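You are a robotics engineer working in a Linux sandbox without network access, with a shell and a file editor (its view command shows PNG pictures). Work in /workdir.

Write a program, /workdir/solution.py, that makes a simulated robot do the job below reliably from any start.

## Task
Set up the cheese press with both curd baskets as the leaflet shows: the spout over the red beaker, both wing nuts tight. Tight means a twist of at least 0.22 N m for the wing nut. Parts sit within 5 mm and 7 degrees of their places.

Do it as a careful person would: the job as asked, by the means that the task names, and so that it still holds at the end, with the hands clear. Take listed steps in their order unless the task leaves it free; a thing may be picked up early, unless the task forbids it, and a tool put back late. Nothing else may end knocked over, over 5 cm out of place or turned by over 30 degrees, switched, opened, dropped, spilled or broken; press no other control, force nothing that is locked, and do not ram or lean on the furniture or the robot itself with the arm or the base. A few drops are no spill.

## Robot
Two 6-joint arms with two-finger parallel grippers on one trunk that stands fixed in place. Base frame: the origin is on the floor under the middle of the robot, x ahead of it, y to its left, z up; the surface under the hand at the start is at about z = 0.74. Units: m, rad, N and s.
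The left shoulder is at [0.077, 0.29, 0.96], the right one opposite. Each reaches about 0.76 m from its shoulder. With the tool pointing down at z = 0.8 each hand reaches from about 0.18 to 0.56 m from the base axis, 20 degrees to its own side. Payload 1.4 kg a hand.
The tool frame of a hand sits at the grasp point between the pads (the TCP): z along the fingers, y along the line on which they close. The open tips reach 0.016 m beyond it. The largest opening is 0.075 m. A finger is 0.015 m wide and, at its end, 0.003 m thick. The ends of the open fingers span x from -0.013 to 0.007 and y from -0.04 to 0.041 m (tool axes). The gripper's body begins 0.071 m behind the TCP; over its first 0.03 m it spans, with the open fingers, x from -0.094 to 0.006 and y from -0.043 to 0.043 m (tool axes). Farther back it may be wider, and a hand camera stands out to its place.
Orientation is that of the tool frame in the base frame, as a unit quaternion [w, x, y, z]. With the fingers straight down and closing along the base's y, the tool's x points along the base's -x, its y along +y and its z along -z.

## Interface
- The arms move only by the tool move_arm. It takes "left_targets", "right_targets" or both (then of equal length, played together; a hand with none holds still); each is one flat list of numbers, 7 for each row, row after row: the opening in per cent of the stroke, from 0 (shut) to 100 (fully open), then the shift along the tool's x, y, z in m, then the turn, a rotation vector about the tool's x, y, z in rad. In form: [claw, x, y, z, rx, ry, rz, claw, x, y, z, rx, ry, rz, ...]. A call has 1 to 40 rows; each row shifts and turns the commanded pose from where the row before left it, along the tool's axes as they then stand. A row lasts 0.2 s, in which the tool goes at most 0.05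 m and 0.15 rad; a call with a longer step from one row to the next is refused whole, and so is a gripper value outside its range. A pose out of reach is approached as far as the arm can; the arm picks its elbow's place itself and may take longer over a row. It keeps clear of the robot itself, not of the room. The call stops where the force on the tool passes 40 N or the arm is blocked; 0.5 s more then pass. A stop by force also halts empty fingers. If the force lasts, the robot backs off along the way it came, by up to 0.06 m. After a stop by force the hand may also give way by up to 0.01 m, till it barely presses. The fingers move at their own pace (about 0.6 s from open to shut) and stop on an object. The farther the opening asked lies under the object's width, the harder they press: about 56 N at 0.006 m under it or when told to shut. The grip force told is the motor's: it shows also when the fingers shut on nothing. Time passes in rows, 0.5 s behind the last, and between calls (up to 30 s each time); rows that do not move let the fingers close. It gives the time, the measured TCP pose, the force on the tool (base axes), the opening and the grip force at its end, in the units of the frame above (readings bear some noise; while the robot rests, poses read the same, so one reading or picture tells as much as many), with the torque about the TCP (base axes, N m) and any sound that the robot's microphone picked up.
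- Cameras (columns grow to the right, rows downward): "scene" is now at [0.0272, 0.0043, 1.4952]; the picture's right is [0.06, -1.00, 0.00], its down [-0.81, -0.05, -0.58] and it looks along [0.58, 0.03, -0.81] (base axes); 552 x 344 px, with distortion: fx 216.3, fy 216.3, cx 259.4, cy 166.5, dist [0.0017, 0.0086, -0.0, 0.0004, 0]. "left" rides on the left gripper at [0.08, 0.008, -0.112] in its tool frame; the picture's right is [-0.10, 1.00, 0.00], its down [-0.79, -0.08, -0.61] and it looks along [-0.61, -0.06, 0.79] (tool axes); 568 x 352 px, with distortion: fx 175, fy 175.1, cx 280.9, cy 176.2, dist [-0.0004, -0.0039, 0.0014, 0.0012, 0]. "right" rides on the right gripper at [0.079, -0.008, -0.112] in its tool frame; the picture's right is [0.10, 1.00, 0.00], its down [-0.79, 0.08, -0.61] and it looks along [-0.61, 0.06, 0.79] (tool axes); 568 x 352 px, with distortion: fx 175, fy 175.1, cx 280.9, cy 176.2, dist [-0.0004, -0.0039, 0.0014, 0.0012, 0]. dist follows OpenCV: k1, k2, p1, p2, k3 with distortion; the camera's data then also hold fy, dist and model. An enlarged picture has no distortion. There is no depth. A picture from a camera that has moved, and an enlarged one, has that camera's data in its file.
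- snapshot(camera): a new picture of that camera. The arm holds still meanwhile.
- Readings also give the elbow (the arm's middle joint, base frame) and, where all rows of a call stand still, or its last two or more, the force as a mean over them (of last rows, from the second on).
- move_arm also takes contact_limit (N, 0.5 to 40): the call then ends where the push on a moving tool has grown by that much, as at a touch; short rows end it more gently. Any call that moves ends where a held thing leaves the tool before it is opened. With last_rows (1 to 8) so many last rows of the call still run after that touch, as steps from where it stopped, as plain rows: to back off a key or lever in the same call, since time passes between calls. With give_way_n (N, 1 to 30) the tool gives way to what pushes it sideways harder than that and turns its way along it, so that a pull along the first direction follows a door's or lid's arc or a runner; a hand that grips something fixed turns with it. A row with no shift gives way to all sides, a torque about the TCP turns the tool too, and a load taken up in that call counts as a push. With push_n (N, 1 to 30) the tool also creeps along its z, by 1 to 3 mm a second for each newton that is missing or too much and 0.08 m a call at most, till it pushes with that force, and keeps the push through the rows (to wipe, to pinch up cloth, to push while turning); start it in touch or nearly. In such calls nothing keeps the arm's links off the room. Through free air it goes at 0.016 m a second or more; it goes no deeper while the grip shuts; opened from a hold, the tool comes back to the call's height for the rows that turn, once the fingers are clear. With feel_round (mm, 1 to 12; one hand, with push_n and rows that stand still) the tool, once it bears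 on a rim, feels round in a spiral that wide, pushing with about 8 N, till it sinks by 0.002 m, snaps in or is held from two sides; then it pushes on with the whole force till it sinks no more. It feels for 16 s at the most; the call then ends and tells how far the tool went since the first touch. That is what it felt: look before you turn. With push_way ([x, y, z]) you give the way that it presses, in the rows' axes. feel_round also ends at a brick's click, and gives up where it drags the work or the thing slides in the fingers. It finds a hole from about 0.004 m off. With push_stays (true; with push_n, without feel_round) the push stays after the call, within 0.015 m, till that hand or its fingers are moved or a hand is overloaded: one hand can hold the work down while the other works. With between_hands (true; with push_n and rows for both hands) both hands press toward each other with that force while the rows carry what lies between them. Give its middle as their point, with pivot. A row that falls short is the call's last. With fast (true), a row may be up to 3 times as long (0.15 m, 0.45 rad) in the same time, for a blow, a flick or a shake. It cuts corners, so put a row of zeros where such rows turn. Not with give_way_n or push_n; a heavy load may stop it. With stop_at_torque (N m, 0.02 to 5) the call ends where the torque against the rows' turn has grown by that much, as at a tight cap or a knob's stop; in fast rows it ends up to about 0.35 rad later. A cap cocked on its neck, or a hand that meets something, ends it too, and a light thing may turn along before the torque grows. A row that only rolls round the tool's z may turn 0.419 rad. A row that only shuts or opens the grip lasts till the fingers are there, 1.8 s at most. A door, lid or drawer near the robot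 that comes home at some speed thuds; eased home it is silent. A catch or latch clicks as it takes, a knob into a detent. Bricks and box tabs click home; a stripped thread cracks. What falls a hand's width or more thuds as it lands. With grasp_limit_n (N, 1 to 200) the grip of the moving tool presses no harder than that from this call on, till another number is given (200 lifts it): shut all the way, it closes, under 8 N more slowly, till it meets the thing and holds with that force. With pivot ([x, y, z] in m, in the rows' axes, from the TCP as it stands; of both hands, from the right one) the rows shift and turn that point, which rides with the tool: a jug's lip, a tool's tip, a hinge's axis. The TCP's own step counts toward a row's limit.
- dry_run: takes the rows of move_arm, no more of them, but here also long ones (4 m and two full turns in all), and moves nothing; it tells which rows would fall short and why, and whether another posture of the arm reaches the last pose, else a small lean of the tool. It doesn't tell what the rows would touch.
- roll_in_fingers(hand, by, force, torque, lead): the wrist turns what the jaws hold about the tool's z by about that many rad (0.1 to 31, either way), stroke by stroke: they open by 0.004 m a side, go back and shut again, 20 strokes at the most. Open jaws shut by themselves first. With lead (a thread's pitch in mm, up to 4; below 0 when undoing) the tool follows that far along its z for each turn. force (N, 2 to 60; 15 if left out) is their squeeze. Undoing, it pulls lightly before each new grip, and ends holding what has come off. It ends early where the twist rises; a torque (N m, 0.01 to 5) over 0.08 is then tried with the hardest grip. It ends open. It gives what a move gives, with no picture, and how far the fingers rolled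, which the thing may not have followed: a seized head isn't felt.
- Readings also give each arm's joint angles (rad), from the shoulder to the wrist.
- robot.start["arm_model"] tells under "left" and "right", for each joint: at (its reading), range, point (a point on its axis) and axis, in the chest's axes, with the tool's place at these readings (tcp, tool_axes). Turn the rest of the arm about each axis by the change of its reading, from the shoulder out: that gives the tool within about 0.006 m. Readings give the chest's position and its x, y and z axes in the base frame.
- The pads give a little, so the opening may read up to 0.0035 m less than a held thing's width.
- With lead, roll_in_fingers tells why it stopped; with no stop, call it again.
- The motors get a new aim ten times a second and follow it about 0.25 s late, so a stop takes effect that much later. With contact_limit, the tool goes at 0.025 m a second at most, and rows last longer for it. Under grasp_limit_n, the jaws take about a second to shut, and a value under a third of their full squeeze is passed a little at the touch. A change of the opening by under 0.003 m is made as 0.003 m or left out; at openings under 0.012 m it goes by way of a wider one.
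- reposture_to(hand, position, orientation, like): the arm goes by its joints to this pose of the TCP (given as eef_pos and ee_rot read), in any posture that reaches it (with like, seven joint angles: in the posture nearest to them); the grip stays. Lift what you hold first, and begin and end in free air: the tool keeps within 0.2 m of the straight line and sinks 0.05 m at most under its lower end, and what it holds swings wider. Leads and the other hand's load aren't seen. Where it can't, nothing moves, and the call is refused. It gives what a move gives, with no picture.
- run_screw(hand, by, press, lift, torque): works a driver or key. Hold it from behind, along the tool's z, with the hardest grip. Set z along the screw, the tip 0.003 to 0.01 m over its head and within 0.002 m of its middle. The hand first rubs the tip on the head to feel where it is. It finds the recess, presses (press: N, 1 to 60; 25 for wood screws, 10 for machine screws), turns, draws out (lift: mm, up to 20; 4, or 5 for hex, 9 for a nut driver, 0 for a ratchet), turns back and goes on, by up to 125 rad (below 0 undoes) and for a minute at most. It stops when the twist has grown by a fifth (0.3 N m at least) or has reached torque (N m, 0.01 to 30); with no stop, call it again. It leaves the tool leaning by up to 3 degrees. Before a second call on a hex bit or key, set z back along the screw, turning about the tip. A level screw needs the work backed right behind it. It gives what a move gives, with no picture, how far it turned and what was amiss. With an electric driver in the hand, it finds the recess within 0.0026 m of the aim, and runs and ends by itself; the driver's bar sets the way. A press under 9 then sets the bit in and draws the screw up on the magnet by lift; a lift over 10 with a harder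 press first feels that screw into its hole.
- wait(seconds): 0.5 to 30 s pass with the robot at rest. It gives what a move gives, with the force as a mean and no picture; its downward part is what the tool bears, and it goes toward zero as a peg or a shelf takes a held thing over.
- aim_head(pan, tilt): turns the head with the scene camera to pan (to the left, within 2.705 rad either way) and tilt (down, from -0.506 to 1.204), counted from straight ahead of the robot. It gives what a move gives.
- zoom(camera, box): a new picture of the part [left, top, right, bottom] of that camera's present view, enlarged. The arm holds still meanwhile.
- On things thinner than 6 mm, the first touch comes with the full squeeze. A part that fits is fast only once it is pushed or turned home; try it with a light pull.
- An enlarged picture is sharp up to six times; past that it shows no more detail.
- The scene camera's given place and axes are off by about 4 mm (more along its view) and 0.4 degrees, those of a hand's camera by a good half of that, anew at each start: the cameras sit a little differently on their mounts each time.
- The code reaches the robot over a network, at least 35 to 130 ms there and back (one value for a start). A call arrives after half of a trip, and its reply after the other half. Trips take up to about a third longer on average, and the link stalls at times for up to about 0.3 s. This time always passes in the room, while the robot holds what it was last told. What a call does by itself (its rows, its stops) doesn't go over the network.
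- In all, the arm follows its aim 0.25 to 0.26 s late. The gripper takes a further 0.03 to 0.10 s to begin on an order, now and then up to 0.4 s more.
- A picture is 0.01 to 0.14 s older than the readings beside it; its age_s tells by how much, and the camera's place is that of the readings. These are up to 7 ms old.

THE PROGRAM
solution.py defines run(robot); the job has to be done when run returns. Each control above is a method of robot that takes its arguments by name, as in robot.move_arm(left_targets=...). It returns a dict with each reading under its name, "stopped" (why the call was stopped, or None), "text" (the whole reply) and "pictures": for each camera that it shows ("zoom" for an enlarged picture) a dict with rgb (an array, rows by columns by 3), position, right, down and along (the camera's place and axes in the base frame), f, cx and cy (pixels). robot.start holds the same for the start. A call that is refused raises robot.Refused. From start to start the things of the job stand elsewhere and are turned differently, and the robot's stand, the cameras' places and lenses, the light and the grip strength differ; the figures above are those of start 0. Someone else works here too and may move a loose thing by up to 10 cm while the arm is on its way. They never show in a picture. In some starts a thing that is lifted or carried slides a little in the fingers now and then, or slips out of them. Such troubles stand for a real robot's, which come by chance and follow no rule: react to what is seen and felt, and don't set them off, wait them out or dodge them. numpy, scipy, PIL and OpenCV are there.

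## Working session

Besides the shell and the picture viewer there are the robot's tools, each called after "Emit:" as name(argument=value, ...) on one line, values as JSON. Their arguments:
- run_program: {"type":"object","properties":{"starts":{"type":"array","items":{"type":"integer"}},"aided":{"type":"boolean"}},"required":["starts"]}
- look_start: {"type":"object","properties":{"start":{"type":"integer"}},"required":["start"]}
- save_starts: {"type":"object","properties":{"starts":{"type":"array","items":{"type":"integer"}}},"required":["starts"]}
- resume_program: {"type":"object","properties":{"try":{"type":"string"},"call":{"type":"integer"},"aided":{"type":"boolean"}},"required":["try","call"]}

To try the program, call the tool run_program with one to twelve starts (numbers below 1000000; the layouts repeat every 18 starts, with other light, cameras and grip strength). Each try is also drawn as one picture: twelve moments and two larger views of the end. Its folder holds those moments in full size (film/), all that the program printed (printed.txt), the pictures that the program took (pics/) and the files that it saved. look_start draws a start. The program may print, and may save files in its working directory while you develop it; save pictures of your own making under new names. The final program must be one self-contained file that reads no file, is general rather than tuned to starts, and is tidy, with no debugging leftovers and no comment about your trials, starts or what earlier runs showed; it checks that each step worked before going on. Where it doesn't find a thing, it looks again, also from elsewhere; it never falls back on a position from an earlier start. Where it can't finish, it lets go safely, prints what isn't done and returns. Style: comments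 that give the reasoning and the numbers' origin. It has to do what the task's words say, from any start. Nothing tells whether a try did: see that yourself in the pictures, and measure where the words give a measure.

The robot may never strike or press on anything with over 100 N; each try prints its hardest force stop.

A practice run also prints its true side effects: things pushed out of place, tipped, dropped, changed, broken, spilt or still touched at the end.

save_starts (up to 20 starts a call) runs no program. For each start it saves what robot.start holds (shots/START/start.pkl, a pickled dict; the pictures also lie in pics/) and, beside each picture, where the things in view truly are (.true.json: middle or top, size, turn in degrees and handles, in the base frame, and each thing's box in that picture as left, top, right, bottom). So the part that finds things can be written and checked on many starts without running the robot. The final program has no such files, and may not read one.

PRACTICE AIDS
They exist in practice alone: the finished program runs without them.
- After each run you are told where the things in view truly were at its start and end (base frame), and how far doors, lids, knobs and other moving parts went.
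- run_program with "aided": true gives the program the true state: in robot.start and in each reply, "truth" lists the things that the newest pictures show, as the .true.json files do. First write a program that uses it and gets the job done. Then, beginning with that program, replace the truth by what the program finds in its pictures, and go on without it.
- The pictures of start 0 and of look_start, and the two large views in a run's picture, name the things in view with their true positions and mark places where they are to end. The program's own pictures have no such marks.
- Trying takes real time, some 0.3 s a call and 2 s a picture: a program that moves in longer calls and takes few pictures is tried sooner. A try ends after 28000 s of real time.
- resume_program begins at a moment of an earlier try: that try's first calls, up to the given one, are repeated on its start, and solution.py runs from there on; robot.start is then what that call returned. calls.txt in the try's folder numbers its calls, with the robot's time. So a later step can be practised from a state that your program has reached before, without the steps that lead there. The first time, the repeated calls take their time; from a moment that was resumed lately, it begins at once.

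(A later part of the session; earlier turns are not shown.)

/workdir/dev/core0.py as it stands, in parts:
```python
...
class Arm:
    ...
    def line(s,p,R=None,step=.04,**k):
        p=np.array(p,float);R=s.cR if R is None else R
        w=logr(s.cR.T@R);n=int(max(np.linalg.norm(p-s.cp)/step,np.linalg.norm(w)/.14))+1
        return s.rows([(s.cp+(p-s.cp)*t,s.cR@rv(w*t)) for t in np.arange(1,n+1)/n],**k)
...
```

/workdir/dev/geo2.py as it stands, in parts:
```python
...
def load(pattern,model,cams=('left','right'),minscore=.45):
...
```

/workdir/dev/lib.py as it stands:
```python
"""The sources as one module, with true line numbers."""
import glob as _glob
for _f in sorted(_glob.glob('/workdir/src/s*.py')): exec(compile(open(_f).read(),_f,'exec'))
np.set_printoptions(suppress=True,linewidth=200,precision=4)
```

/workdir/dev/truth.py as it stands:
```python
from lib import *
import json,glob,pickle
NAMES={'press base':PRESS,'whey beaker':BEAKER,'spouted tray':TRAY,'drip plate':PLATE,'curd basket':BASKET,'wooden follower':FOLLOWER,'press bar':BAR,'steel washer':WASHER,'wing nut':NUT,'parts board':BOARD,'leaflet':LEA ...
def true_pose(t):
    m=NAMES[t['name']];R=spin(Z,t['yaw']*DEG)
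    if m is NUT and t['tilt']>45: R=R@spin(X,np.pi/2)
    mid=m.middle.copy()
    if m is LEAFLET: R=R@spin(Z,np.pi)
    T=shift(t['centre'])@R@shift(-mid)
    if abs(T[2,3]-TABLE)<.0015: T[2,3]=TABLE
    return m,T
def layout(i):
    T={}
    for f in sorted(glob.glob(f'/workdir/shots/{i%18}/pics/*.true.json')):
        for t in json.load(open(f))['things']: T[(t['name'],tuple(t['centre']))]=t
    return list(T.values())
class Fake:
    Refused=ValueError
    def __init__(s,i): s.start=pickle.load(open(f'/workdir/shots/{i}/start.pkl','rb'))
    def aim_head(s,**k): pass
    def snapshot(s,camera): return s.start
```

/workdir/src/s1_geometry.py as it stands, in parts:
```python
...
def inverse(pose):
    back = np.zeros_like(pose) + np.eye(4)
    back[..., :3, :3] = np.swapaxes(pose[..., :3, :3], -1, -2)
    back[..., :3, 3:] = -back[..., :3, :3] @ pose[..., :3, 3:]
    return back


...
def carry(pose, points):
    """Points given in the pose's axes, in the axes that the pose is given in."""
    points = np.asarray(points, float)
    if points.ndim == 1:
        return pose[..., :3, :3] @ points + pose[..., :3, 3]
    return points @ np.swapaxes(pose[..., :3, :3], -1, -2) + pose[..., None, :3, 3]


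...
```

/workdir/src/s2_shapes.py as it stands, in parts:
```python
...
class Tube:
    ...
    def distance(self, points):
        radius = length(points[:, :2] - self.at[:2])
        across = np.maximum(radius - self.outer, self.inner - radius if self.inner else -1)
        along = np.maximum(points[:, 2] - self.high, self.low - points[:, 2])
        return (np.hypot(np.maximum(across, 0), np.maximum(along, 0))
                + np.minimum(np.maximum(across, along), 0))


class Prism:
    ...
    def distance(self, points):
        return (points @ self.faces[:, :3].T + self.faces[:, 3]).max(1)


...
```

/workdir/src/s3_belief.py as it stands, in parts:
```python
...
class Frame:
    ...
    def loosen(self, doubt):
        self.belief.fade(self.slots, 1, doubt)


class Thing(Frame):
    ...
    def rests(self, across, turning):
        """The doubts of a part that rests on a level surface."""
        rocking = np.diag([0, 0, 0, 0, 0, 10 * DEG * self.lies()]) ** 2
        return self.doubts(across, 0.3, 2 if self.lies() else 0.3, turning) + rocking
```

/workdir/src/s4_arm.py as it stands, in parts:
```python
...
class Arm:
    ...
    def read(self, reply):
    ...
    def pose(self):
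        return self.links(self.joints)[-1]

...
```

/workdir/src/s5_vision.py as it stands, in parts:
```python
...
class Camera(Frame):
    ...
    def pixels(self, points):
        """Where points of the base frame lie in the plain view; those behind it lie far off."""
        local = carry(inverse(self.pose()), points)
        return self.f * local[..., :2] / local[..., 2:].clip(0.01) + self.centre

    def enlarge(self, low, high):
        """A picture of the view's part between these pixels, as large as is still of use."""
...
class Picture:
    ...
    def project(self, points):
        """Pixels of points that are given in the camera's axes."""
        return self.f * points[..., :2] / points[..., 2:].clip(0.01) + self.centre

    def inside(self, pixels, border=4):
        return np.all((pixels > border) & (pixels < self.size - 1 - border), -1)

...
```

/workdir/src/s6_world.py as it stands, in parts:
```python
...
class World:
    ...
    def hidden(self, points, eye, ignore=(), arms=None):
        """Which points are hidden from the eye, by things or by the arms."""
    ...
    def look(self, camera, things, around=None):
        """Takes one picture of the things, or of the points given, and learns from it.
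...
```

Emit:
run_program(starts=[18,19,20], aided=true)

```text
start 18: the program ran to its end; ended at 17 s after 22 calls; force stops 0; side effects: none; picture: runs/028_start18/film.png
truly, at the start (base frame, m): press base middle [0.414, 0.154, 0.851], turned 92.0 degrees; whey beaker middle [0.192, 0.127, 0.756], turned -53.0 degrees; spouted tray middle [0.246, -0.07, 0.749], turned -87.0 degrees; drip plate middle [0.447, -0.055, 0.752], turned -87.0 degrees; curd basket middle [0.268, 0.376, 0.766], turned 147.0 degrees; wooden follower middle [0.269, 0.523, 0.756], turned 83.0 degrees; curd basket middle [0.433, 0.396, 0.766], turned 158.0 degrees; wooden follower middle [0.464, 0.53, 0.756], turned 156.0 degrees; press bar middle [0.336, -0.304, 0.749], turned 12.0 degrees; steel washer middle [0.341, -0.194, 0.757], turned -102.0 degrees; steel washer middle [0.387, -0.204, 0.757], turned -102.0 degrees; wing nut middle [0.536, -0.1, 0.748], turned 101.0 degrees; wing nut middle [0.232, -0.171, 0.756], turned 33.0 degrees; parts board middle [0.317, -0.189, 0.748], turned -102.0 degrees; leaflet middle [0.727, 0.244, 0.873], turned -107.0 degrees
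truly, at the end (base frame, m): press base middle [0.414, 0.154, 0.851], turned 92.0 degrees; whey beaker middle [0.192, 0.127, 0.756], turned -53.0 degrees; spouted tray middle [0.246, -0.07, 0.749], turned -87.0 degrees; drip plate middle [0.447, -0.055, 0.752], turned -87.0 degrees; curd basket middle [0.268, 0.376, 0.766], turned 147.0 degrees; wooden follower middle [0.269, 0.523, 0.756], turned 83.0 degrees; curd basket middle [0.433, 0.396, 0.766], turned 158.0 degrees; wooden follower middle [0.464, 0.53, 0.756], turned 156.0 degrees; press bar middle [0.336, -0.304, 0.749], turned 12.0 degrees; steel washer middle [0.341, -0.194, 0.757], turned -102.0 degrees; steel washer middle [0.387, -0.204, 0.757], turned -102.0 degrees; wing nut middle [0.536, -0.1, 0.748], turned 101.0 degrees; wing nut middle [0.232, -0.171, 0.756], turned 33.0 degrees

start 19: the program ran to its end; ended at 14 s after 22 calls; force stops 0; side effects: none; picture: runs/028_start19/film.png
truly, at the start (base frame, m): press base middle [0.451, 0.06, 0.851], turned -175.0 degrees; whey beaker middle [0.286, 0.012, 0.756], turned -163.0 degrees; spouted tray middle [0.297, -0.145, 0.749], turned -156.0 degrees; drip plate middle [0.519, -0.15, 0.752], turned -104.0 degrees; curd basket middle [0.287, 0.241, 0.766], turned 110.0 degrees; wooden follower middle [0.28, 0.418, 0.756], turned -92.0 degrees; curd basket middle [0.488, 0.248, 0.766], turned 9.0 degrees; wooden follower middle [0.559, 0.427, 0.756], turned -32.0 degrees; press bar middle [0.548, -0.377, 0.749], turned -176.0 degrees; steel washer middle [0.36, -0.291, 0.757], turned -93.0 degrees; steel washer middle [0.407, -0.293, 0.757], turned -93.0 degrees; wing nut middle [0.492, -0.257, 0.748], turned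 -90.0 degrees; wing nut middle [0.312, -0.288, 0.759], turned -93.0 degrees; parts board middle [0.335, -0.29, 0.748], turned -93.0 degrees
truly, at the end (base frame, m): press base middle [0.451, 0.06, 0.851], turned -175.0 degrees; whey beaker middle [0.286, 0.012, 0.756], turned -163.0 degrees; spouted tray middle [0.297, -0.145, 0.749], turned -156.0 degrees; drip plate middle [0.519, -0.15, 0.752], turned -104.0 degrees; curd basket middle [0.287, 0.241, 0.766], turned 110.0 degrees; wooden follower middle [0.28, 0.418, 0.756], turned -92.0 degrees; curd basket middle [0.488, 0.248, 0.766], turned 9.0 degrees; wooden follower middle [0.559, 0.427, 0.756], turned -32.0 degrees; press bar middle [0.548, -0.377, 0.749], turned -176.0 degrees; steel washer middle [0.36, -0.291, 0.757], turned -93.0 degrees; steel washer middle [0.407, -0.293, 0.757], turned -93.0 degrees; wing nut middle [0.492, -0.257, 0.748], turned -90.0 degrees; wing nut middle [0.312, -0.288, 0.759], turned -93.0 degrees

start 20: the program ran to its end; ended at 17 s after 22 calls; force stops 0; side effects: none; picture: runs/028_start20/film.png
truly, at the start (base frame, m): press base middle [0.368, 0.137, 0.851], turned 178.0 degrees; whey beaker middle [0.335, 0.47, 0.756], turned 92.0 degrees; spouted tray middle [0.24, -0.052, 0.749], turned -98.0 degrees; drip plate middle [0.421, -0.04, 0.752], turned -86.0 degrees; curd basket middle [0.361, 0.315, 0.766], turned 88.0 degrees; wooden follower middle [0.247, 0.615, 0.756], turned -179.0 degrees; curd basket middle [0.463, 0.475, 0.766], turned -121.0 degrees; wooden follower middle [0.514, 0.318, 0.756], turned -112.0 degrees; press bar middle [0.425, -0.355, 0.749], turned 6.0 degrees; steel washer middle [0.373, -0.194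, 0.757], turned -92.0 degrees; steel washer middle [0.42, -0.195, 0.757], turned -92.0 degrees; wing nut middle [0.187, 0.05, 0.748], turned 147.0 degrees; wing nut middle [0.591, -0.121, 0.748], turned -75.0 degrees; parts board middle [0.348, -0.193, 0.748], turned -92.0 degrees; leaflet middle [0.706, 0.182, 0.873], turned -93.0 degrees
truly, at the end (base frame, m): press base middle [0.368, 0.137, 0.851], turned 178.0 degrees; whey beaker middle [0.335, 0.47, 0.756], turned 92.0 degrees; spouted tray middle [0.24, -0.052, 0.749], turned -98.0 degrees; drip plate middle [0.421, -0.04, 0.752], turned -86.0 degrees; curd basket middle [0.361, 0.315, 0.766], turned 88.0 degrees; wooden follower middle [0.247, 0.615, 0.756], turned -179.0 degrees; curd basket middle [0.463, 0.475, 0.766], turned -121.0 degrees; wooden follower middle [0.514, 0.318, 0.756], turned -112.0 degrees; press bar middle [0.425, -0.355, 0.749], turned 6.0 degrees; steel washer middle [0.373, -0.194, 0.757], turned -92.0 degrees; steel washer middle [0.42, -0.195, 0.757], turned -92.0 degrees; wing nut middle [0.187, 0.05, 0.748], turned 147.0 degrees; wing nut middle [0.591, -0.121, 0.748], turned -75.0 degrees
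```

```bash
cd /workdir; rm -f view/*; python - <<'E'
import pickle,cv2,numpy as np
ims=[]
for s in (18,19,20):
    d=pickle.load(open(f'runs/028_start{s}/data.pkl','rb'));ims.append(cv2.imdecode(d['tiles'][0][1]['rgb'],1)[...,::-1]);print(ims[-1].shape,d['tiles'][0][1]['f'],d['tiles'][0][1]['cx'],d['tiles'][0][1]['cy'])
ims.append(cv2.resize(cv2.imdecode(d['tiles'][7][1]['rgb'],1)[...,::-1],ims[0].shape[1::-1]))
cv2.imwrite('view/a.png',np.vstack([np.hstack(ims[:2]),np.hstack(ims[2:])]))
E
python - <<'E'
import sys;sys.path.insert(0,'/workdir/dev')
from truth import *
for i in range(18):
    L=layout(i);n=[(t['centre'],t['tilt']) for t in L if t['name']=='wing nut'];print(i,len(L),[(c[2],t) for c,t in n],end=' | ')
E
```

```text
(347, 552, 3) 261.3 260.4 167.7
(347, 552, 3) 272.1 260.3 167.7
(347, 552, 3) 264.7 260.3 167.7
0 14 [(0.748, 90), (0.756, 90)] | 1 14 [(0.748, 90), (0.759, 0)] | 2 14 [(0.748, 90), (0.748, 90)] | 3 14 [(0.748, 90), (0.748, 90)] | 4 14 [(0.748, 90), (0.748, 90)] | 5 14 [(0.748, 90), (0.748, 90)] | 6 14 [(0.748, 90), (0.748, 90)] | 7 14 [(0.748, 90), (0.748, 90)] | 8 14 [(0.756, 90), (0.748, 90)] | 9 14 [(0.748, 90), (0.748, 90)] | 10 15 [(0.748, 90), (0.748, 90)] | 11 14 [(0.748, 90), (0.748, 90)] | 12 14 [(0.748, 90), (0.748, 90)] | 13 14 [(0.748, 90), (0.748, 90)] | 14 14 [(0.748, 90), (0.748, 90)] | 15 14 [(0.748, 90), (0.748, 90)] | 16 14 [(0.748, 90), (0.748, 90)] | 17 15 [(0.748, 90), (0.748, 90)] | 
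```

View /workdir/view/a.png

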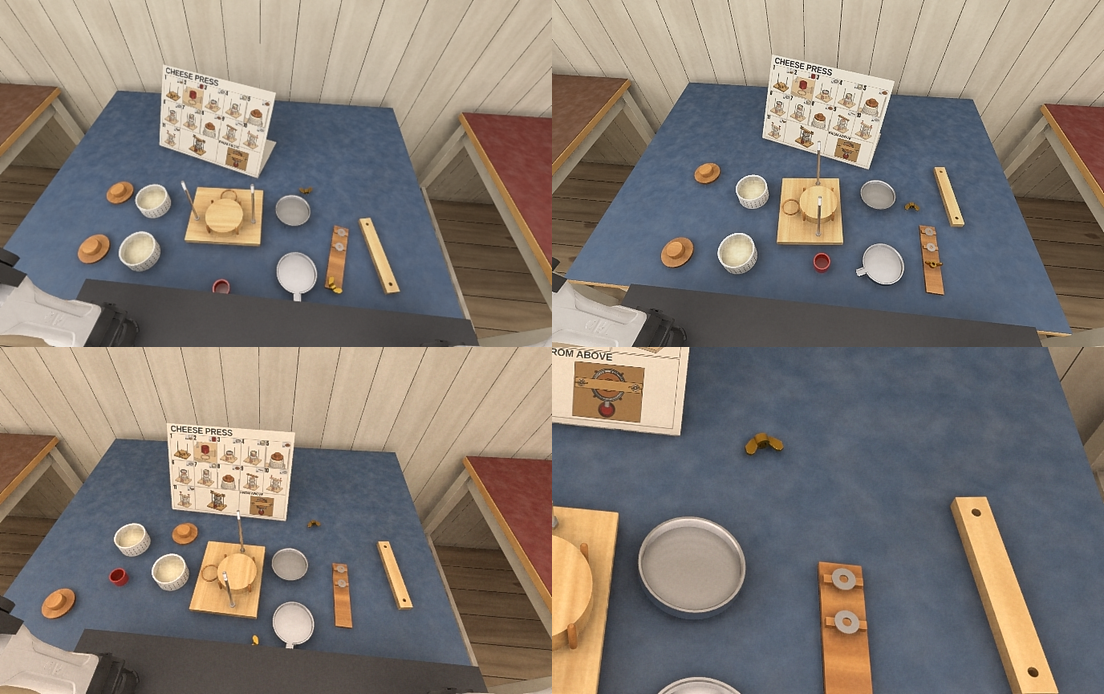

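```bash
cd /workdir; python - <<'E'
import sys;sys.path.insert(0,'/workdir/dev')
from truth import *
for i in range(18):
    L=layout(i);print(i,[(t['name'][:8],t['centre'][:2]) for t in L if t['centre'][0]<.225 or (t['centre'][0]>.62 and t['name']!='leaflet') or abs(t['centre'][1])>.58])
E
```

```text
0 [('whey bea', [0.192, 0.127])]
1 []
2 [('wooden f', [0.247, 0.615]), ('wing nut', [0.187, 0.05])]
3 []
4 [('wing nut', [0.213, -0.029])]
5 [('drip pla', [0.638, -0.062]), ('wooden f', [0.673, 0.436]), ('wing nut', [0.624, -0.271])]
6 []
7 [('drip pla', [0.647, -0.155]), ('wooden f', [0.623, 0.407])]
8 [('wooden f', [0.32, 0.655])]
9 [('curd bas', [0.21, 0.293])]
10 [('wing nut', [0.18, 0.112])]
11 []
12 []
13 [('drip pla', [0.682, -0.137]), ('curd bas', [0.683, 0.291]), ('wooden f', [0.664, 0.454]), ('wing nut', [0.68, -0.313])]
14 [('wooden f', [0.391, 0.591]), ('wing nut', [0.201, -0.188])]
15 [('drip pla', [0.625, -0.056]), ('wooden f', [0.5, 0.589])]
16 []
17 [('whey bea', [0.212, 0.256]), ('wing nut', [0.192, -0.221])]
```

Emit:
run_program(starts=[23,26,28,31,32,35], aided=true)

```text
start 23: the program ran to its end; ended at 15 s after 22 calls; force stops 0; side effects: none; picture: runs/029_start23/film.png
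truly, at the start (base frame, m): press base middle [0.444, 0.059, 0.851], turned 89.0 degrees; whey beaker middle [0.593, 0.113, 0.756], turned -152.0 degrees; spouted tray middle [0.404, -0.16, 0.749], turned -87.0 degrees; drip plate middle [0.638, -0.062, 0.752], turned -112.0 degrees; curd basket middle [0.41, 0.289, 0.766], turned -93.0 degrees; wooden follower middle [0.431, 0.435, 0.756], turned 109.0 degrees; curd basket middle [0.566, 0.293, 0.766], turned -111.0 degrees; wooden follower middle [0.673, 0.436, 0.756], turned 65.0 degrees; press bar middle [0.485, -0.335, 0.749], turned 3.0 degrees; steel washer middle [0.484, -0.269, 0.757], turned -90.0 degrees; steel washer middle [0.531, -0.269, 0.757], turned -90.0 degrees; wing nut middle [0.574, -0.205, 0.748], turned -151.0 degrees; wing nut middle [0.624, -0.271, 0.748], turned -153.0 degrees; parts board middle [0.459, -0.269, 0.748], turned -90.0 degrees
truly, at the end (base frame, m): press base middle [0.444, 0.059, 0.851], turned 89.0 degrees; whey beaker middle [0.593, 0.113, 0.756], turned -152.0 degrees; spouted tray middle [0.404, -0.16, 0.749], turned -87.0 degrees; drip plate middle [0.638, -0.062, 0.752], turned -112.0 degrees; curd basket middle [0.41, 0.289, 0.766], turned -93.0 degrees; wooden follower middle [0.431, 0.435, 0.756], turned 109.0 degrees; curd basket middle [0.566, 0.293, 0.766], turned -111.0 degrees; wooden follower middle [0.673, 0.436, 0.756], turned 65.0 degrees; press bar middle [0.485, -0.335, 0.749], turned 3.0 degrees; steel washer middle [0.484, -0.269, 0.757], turned -90.0 degrees; steel washer middle [0.531, -0.269, 0.757], turned -90.0 degrees; wing nut middle [0.574, -0.205, 0.748], turned -151.0 degrees; wing nut middle [0.624, -0.271, 0.748], turned -153.0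 degrees

start 26: the program ran to its end; ended at 16 s after 22 calls; force stops 0; side effects: none; picture: runs/029_start26/film.png
truly, at the start (base frame, m): press base middle [0.446, 0.204, 0.851], turned -79.0 degrees; whey beaker middle [0.279, 0.246, 0.756], turned 130.0 degrees; spouted tray middle [0.407, 0.002, 0.749], turned -85.0 degrees; drip plate middle [0.334, -0.265, 0.752], turned -83.0 degrees; curd basket middle [0.336, 0.471, 0.766], turned 155.0 degrees; wooden follower middle [0.32, 0.655, 0.756], turned -40.0 degrees; curd basket middle [0.52, 0.421, 0.766], turned 3.0 degrees; wooden follower middle [0.617, 0.556, 0.756], turned -119.0 degrees; press bar middle [0.506, -0.235, 0.749], turned -103.0 degrees; steel washer middle [0.336, -0.113, 0.757], turned -96.0 degrees; steel washer middle [0.383, -0.117, 0.757], turned -96.0 degrees; wing nut middle [0.274, -0.116, 0.756], turned -51.0 degrees; wing nut middle [0.283, 0.035, 0.748], turned -9.0 degrees; parts board middle [0.311, -0.11, 0.748], turned -96.0 degrees; leaflet middle [0.722, 0.17, 0.873], turned -96.0 degrees
truly, at the end (base frame, m): press base middle [0.446, 0.204, 0.851], turned -79.0 degrees; whey beaker middle [0.279, 0.246, 0.756], turned 130.0 degrees; spouted tray middle [0.407, 0.002, 0.749], turned -85.0 degrees; drip plate middle [0.334, -0.265, 0.752], turned -83.0 degrees; curd basket middle [0.336, 0.471, 0.766], turned 155.0 degrees; wooden follower middle [0.32, 0.655, 0.756], turned -40.0 degrees; curd basket middle [0.52, 0.421, 0.766], turned 3.0 degrees; wooden follower middle [0.617, 0.556, 0.756], turned -119.0 degrees; press bar middle [0.506, -0.235, 0.749], turned -103.0 degrees; steel washer middle [0.336, -0.113, 0.757],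 turned -96.0 degrees; steel washer middle [0.383, -0.117, 0.757], turned -96.0 degrees; wing nut middle [0.274, -0.116, 0.756], turned -51.0 degrees; wing nut middle [0.283, 0.035, 0.748], turned -9.0 degrees

start 28: the program ran to its end; ended at 18 s after 22 calls; force stops 0; side effects: none; picture: runs/029_start28/film.png
truly, at the start (base frame, m): press base middle [0.331, 0.072, 0.851], turned -88.0 degrees; whey beaker middle [0.506, 0.132, 0.756], turned -121.0 degrees; spouted tray middle [0.229, -0.134, 0.749], turned -105.0 degrees; drip plate middle [0.536, -0.047, 0.752], turned -83.0 degrees; curd basket middle [0.253, 0.281, 0.766], turned 4.0 degrees; wooden follower middle [0.288, 0.457, 0.756], turned -136.0 degrees; curd basket middle [0.47, 0.31, 0.766], turned 65.0 degrees; wooden follower middle [0.526, 0.464, 0.756], turned 173.0 degrees; press bar middle [0.404, -0.439, 0.749], turned 138.0 degrees; steel washer middle [0.452, -0.165, 0.757], turned -84.0 degrees; steel washer middle [0.498, -0.16, 0.757], turned -84.0 degrees; wing nut middle [0.18, 0.112, 0.748], turned 65.0 degrees; wing nut middle [0.431, -0.292, 0.748], turned 162.0 degrees; parts board middle [0.427, -0.167, 0.748], turned -84.0 degrees; leaflet middle [0.725, 0.171, 0.873], turned -86.0 degrees
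truly, at the end (base frame, m): press base middle [0.331, 0.072, 0.851], turned -88.0 degrees; whey beaker middle [0.506, 0.132, 0.756], turned -121.0 degrees; spouted tray middle [0.229, -0.134, 0.749], turned -105.0 degrees; drip plate middle [0.536, -0.047, 0.752], turned -83.0 degrees; curd basket middle [0.253, 0.281, 0.766], turned 4.0 degrees; wooden follower middle [0.288, 0.457, 0.756], turned -136.0 degrees; curd basket middle [0.47, 0.31, 0.766], turned 65.0 degrees; wooden follower middle [0.526, 0.464, 0.756], turned 173.0 degrees; press bar middle [0.404, -0.439, 0.749], turned 138.0 degrees; steel washer middle [0.452, -0.165, 0.757], turned -84.0 degrees; steel washer middle [0.498, -0.16, 0.757], turned -84.0 degrees; wing nut middle [0.18, 0.112, 0.748], turned 65.0 degrees; wing nut middle [0.431, -0.292, 0.748], turned 162.0 degrees

start 31: the program ran to its end; ended at 16 s after 22 calls; force stops 0; side effects: none; picture: runs/029_start31/film.png
truly, at the start (base frame, m): press base middle [0.535, 0.074, 0.851], turned 0.0 degrees; whey beaker middle [0.336, -0.101, 0.756], turned 20.0 degrees; spouted tray middle [0.455, -0.156, 0.749], turned 102.0 degrees; drip plate middle [0.682, -0.137, 0.752], turned 129.0 degrees; curd basket middle [0.412, 0.261, 0.766], turned 156.0 degrees; wooden follower middle [0.42, 0.398, 0.756], turned 160.0 degrees; curd basket middle [0.683, 0.29, 0.766], turned -97.0 degrees; wooden follower middle [0.664, 0.454, 0.756], turned 7.0 degrees; press bar middle [0.447, -0.475, 0.749], turned 176.0 degrees; steel washer middle [0.502, -0.269, 0.757], turned -91.0 degrees; steel washer middle [0.549, -0.27, 0.757], turned -91.0 degrees; wing nut middle [0.68, -0.313, 0.748], turned 103.0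 degrees; wing nut middle [0.332, -0.276, 0.748], turned -112.0 degrees; parts board middle [0.477, -0.269, 0.748], turned -91.0 degrees
truly, at the end (base frame, m): press base middle [0.535, 0.074, 0.851], turned 0.0 degrees; whey beaker middle [0.336, -0.101, 0.756], turned 20.0 degrees; spouted tray middle [0.455, -0.156, 0.749], turned 102.0 degrees; drip plate middle [0.682, -0.137, 0.752], turned 129.0 degrees; curd basket middle [0.412, 0.261, 0.766], turned 156.0 degrees; wooden follower middle [0.42, 0.398, 0.756], turned 160.0 degrees; curd basket middle [0.683, 0.29, 0.766], turned -97.0 degrees; wooden follower middle [0.664, 0.454, 0.756], turned 7.0 degrees; press bar middle [0.447, -0.475, 0.749], turned 176.0 degrees; steel washer middle [0.502, -0.269, 0.757], turned -91.0 degrees; steel washer middle [0.549, -0.27, 0.757], turned -91.0 degrees; wing nut middle [0.68, -0.313, 0.748], turned 103.0 degrees; wing nut middle [0.332, -0.276, 0.748], turned -112.0 degrees

start 32: the program ran to its end; ended at 17 s after 22 calls; force stops 0; side effects: none; picture: runs/029_start32/film.png
truly, at the start (base frame, m): press base middle [0.379, 0.196, 0.851], turned -90.0 degrees; whey beaker middle [0.233, 0.275, 0.756], turned -50.0 degrees; spouted tray middle [0.263, -0.004, 0.749], turned -92.0 degrees; drip plate middle [0.502, -0.013, 0.752], turned -98.0 degrees; curd basket middle [0.251, 0.436, 0.766], turned 164.0 degrees; wooden follower middle [0.257, 0.569, 0.756], turned -156.0 degrees; curd basket middle [0.482, 0.417, 0.766], turned 30.0 degrees; wooden follower middle [0.391, 0.591, 0.756], turned 10.0 degrees; press bar middle [0.477, -0.271, 0.749], turned 121.0 degrees; steel washer middle [0.309, -0.118, 0.757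], turned -94.0 degrees; steel washer middle [0.356, -0.121, 0.757], turned -94.0 degrees; wing nut middle [0.201, -0.188, 0.748], turned -79.0 degrees; wing nut middle [0.231, 0.131, 0.748], turned -7.0 degrees; parts board middle [0.284, -0.116, 0.748], turned -94.0 degrees
truly, at the end (base frame, m): press base middle [0.379, 0.196, 0.851], turned -90.0 degrees; whey beaker middle [0.233, 0.275, 0.756], turned -50.0 degrees; spouted tray middle [0.263, -0.004, 0.749], turned -92.0 degrees; drip plate middle [0.502, -0.013, 0.752], turned -98.0 degrees; curd basket middle [0.251, 0.436, 0.766], turned 164.0 degrees; wooden follower middle [0.257, 0.569, 0.756], turned -156.0 degrees; curd basket middle [0.482, 0.417, 0.766], turned 30.0 degrees; wooden follower middle [0.391, 0.591, 0.756], turned 10.0 degrees; press bar middle [0.477, -0.271, 0.749], turned 121.0 degrees; steel washer middle [0.309, -0.118, 0.757], turned -94.0 degrees; steel washer middle [0.356, -0.121, 0.757], turned -94.0 degrees; wing nut middle [0.201, -0.188, 0.748], turned -79.0 degrees; wing nut middle [0.231, 0.131, 0.748], turned -7.0 degrees

start 35: the program ran to its end; ended at 16 s after 22 calls; force stops 0; side effects: none; picture: runs/029_start35/film.png
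truly, at the start (base frame, m): press base middle [0.372, 0.165, 0.851], turned -91.0 degrees; whey beaker middle [0.212, 0.256, 0.756], turned 18.0 degrees; spouted tray middle [0.281, -0.057, 0.749], turned -76.0 degrees; drip plate middle [0.492, -0.051, 0.752], turned -100.0 degrees; curd basket middle [0.264, 0.377, 0.766], turned -151.0 degrees; wooden follower middle [0.278, 0.542, 0.756], turned -35.0 degrees; curd basket middle [0.418, 0.379, 0.766], turned -79.0 degrees; wooden follower middle [0.468, 0.573, 0.756], turned 8.0 degrees; press bar middle [0.373, -0.363, 0.749], turned 133.0 degrees; steel washer middle [0.37, -0.168, 0.757], turned -90.0 degrees; steel washer middle [0.417, -0.168, 0.757], turned -90.0 degrees; wing nut middle [0.192, -0.221, 0.748], turned 149.0 degrees; wing nut middle [0.33, -0.22, 0.748], turned 13.0 degrees; parts board middle [0.345, -0.168, 0.748], turned -90.0 degrees
truly, at the end (base frame, m): press base middle [0.372, 0.165, 0.851], turned -91.0 degrees; whey beaker middle [0.212, 0.256, 0.756], turned 18.0 degrees; spouted tray middle [0.281, -0.057, 0.749], turned -76.0 degrees; drip plate middle [0.492, -0.051, 0.752], turned -100.0 degrees; curd basket middle [0.264, 0.377, 0.766], turned -151.0 degrees; wooden follower middle [0.278, 0.542, 0.756], turned -35.0 degrees; curd basket middle [0.418, 0.379, 0.766], turned -79.0 degrees; wooden follower middle [0.468, 0.573, 0.756], turned 8.0 degrees; press bar middle [0.373, -0.363, 0.749], turned 133.0 degrees; steel washer middle [0.37, -0.168, 0.757], turned -90.0 degrees; steel washer middle [0.417, -0.168, 0.757], turned -90.0 degrees; wing nut middle [0.192, -0.221, 0.748], turned 149.0 degrees; wing nut middle [0.33, -0.22, 0.748], turned 13.0 degrees
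```

```bash
cd /workdir; rm -f view/*; python - <<'E'
import pickle,cv2,numpy as np,glob
ims=[]
for f in sorted(glob.glob('runs/029_start*/data.pkl')):
    d=pickle.load(open(f,'rb'));ims.append(cv2.imdecode(d['tiles'][0][1]['rgb'],1)[20:344,:,::-1])
cv2.imwrite('view/a.png',np.vstack([np.hstack(ims[i:i+2]) for i in (0,2,4)]))
E
```

```text
(no output)
```

View /workdir/view/a.png

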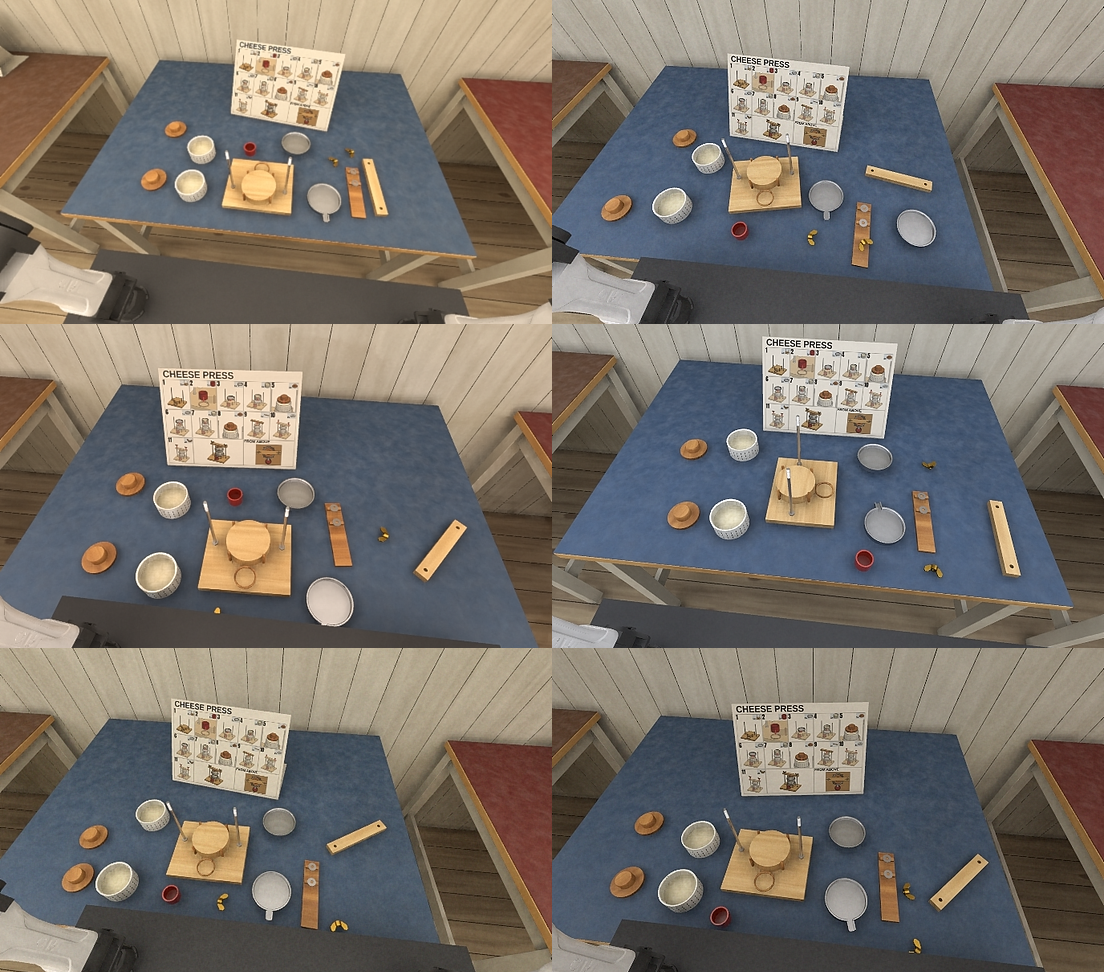

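```bash
cd /workdir
cat > dev/data.py <<'E'
from truth import *
class Replay(Fake):
    """Scene zooms cut from the stored 3x tiles."""
    def __init__(s,path):
        d=s.d=pickle.load(open(path,'rb'));s.start=d['start'];s.plain=d['plain'];p=s.plain['pictures']['scene'];s.f=p['f'];s.c=np.array([p['cx'],p['cy']])
        s.tiles=[(cv2.imdecode(t['rgb'],1),t['f'],np.array([t['cx'],t['cy']])) for b,t in d['tiles']];s.n=0
    def snapshot(s,camera): return s.plain
    def zoom(s,camera,box):
        s.n+=1;k=552/(box[2]-box[0]);f=s.f*k;c=(s.c+.5-box[:2])*k-.5;out=np.zeros((344,552,3),np.uint8)
        for im,tf,tc in s.tiles:
            M=np.c_[np.eye(2)*f/tf,c-tc*f/tf];w=cv2.warpAffine(im,M,(552,344),flags=cv2.INTER_LINEAR,borderMode=cv2.BORDER_REPLICATE);m=cv2.warpAffine(np.ones(im.shape[:2],np.uint8),M,(552,344),flags=cv2.INTER_NEAREST)>0;out[m]=w[m]
        return {'pictures':{'zoom':dict(s.plain['pictures']['scene'],rgb=out,f=f,cx=c[0],cy=c[1])}}
def load(path):
    r=Replay(path);w=Job(r)
    for a,q in zip(w.arms,r.d['joints']): a.joints=q
    return r,w
PATHS=sorted(glob.glob('/workdir/runs/02[89]_start*/data.pkl'))
E
cat > dev/t16.py <<'E'
from data import *
import matplotlib;matplotlib.use('Agg');import matplotlib.pyplot as plt
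fig,ax=plt.subplots(1,2,figsize=(14,7));COL={PRESS:'orange',BEAKER:'r',TRAY:'gray',PLATE:'k',BASKET:'c',FOLLOWER:'brown',BAR:'y',WASHER:'m',NUT:'g',BOARD:'pink',LEAFLET:'lime'}
for p in PATHS:
    r,w=load(p);eye=w.scene.pose()[:3,3]
    T=[w.add(*true_pose(t)) for t in r.d['truth'] if t['name']!='leaflet']
    for th in T:
        w.things=[t for t in w.things]
        th.loosen(th.rests(3,3));w.look(w.scene,[th])
    ground=np.array([t.pose()[:3,3] for t in T]);pts=np.c_[RANDOM.uniform([.35,-.4],[.65,.5],(300,2)),np.full(300,TABLE)];pts=pts[~w.hidden(pts,eye)]
    def colours(pts):
        px=w.scene.pixels(pts);pic=w.scene.enlarge(px.min(0)-3,px.max(0)+3);u=pic.project(carry(inverse(w.scene.pose()),pts));u=np.rint(u[pic.inside(u)]).astype(int);return pic.smooth[u[:,1],u[:,0]]+1
    tab=colours(pts);ref=np.median(tab,0);print(p[-16:-9],ref)
    def plot(c,col):
        l=np.log(c/ref*[60,85,125]);ax[0].plot(l[:,0]-l[:,1],l[:,1]-l[:,2],'.',c=col,ms=2);ax[1].plot(l[:,0]-l[:,2],l[:,1],'.',c=col,ms=2)
    plot(tab,'b')
    for th in T:
        m=th.model;q=RANDOM.uniform(m.hull.min(0),m.hull.max(0),(20000,3));q=q[m.distance(q)<-.0007][:60];q=carry(th.pose(),q);q=q[~w.hidden(q,eye,[th,*[t for t in T if t.model is BOARD and m is WASHER]])]
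        if len(q)>3: plot(colours(q),COL[m])
for a in ax: a.grid()
ax[0].set_xlabel('r-g');ax[0].set_ylabel('g-b');ax[1].set_xlabel('r-b');ax[1].set_ylabel('log g');plt.tight_layout();plt.savefig('/workdir/view/a.png',dpi=80)
E
rm -f view/*; python dev/t16.py
```

```text
Traceback (most recent call last):
  File "/workdir/dev/t16.py", line 2, in <module>
    import matplotlib;matplotlib.use('Agg');import matplotlib.pyplot as plt
    ^^^^^^^^^^^^^^^^^
ModuleNotFoundError: No module named 'matplotlib'
```

```bash
cd /workdir; python - <<'E'
s=open('dev/t16.py').read()
s=s.replace("import matplotlib;matplotlib.use('Agg');import matplotlib.pyplot as plt\n","")
s=s.replace(s[s.index("fig,ax"):s.index("for p in")],"""IM=np.full((600,1200,3),255,np.uint8);COL={PRESS:(0,140,255),BEAKER:(0,0,255),TRAY:(150,150,150),PLATE:(0,0,0),BASKET:(255,255,0),FOLLOWER:(30,60,130),BAR:(0,210,210),WASHER:(255,0,255),NUT:(0,130,0),BOARD:(200,180,255)}
def U(k,x,y): return (int(600*k+(x+1)*[190,150][k]),int(600-((y+.8)*200 if k==0 else (y-3)*200)))
for k in(0,1):
    for x in np.arange(-1,3,.5): cv2.line(IM,U(k,x,-9),U(k,x,9),(220,220,220));cv2.putText(IM,str(x),(U(k,x,0)[0],595),0,.4,0)
    for y in np.arange(-.5,6,.5): cv2.line(IM,(600*k,U(k,0,y)[1]),(600*k+600,U(k,0,y)[1]),(220,220,220));cv2.putText(IM,str(y),(600*k,U(k,0,y)[1]),0,.4,0)
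""")
s=s.replace("l=np.log(c/ref*[60,85,125]);ax[0].plot(l[:,0]-l[:,1],l[:,1]-l[:,2],'.',c=col,ms=2);ax[1].plot(l[:,0]-l[:,2],l[:,1],'.',c=col,ms=2)","for l in np.log(c): cv2.circle(IM,U(0,l[0]-l[1],l[1]-l[2]),1,col,-1);cv2.circle(IM,U(1,l[0]-l[2],l[1]),1,col,-1)").replace("plot(tab,'b')","plot(tab,(255,0,0))")
s=s[:s.index("for a in ax")]+"cv2.imwrite('/workdir/view/a.png',IM)\n"
open('dev/t16.py','w').write(s)
E
python dev/t16.py
```

```text
start18 [ 84.1132  97.7673 117.3503]
start19 [ 86.6542  99.9022 118.1605]
start20 [ 89.0611  97.6124 109.6169]
start23 [ 92.7178 101.4919 110.4499]
start26 [ 75.1248  90.8405 112.6435]
start28 [ 83.2468  91.4699 103.3579]
start31 [ 78.7113  96.0624 121.4957]
start32 [ 74.1707  86.9732 100.8527]
start35 [65.8089 77.7987 92.6726]
```

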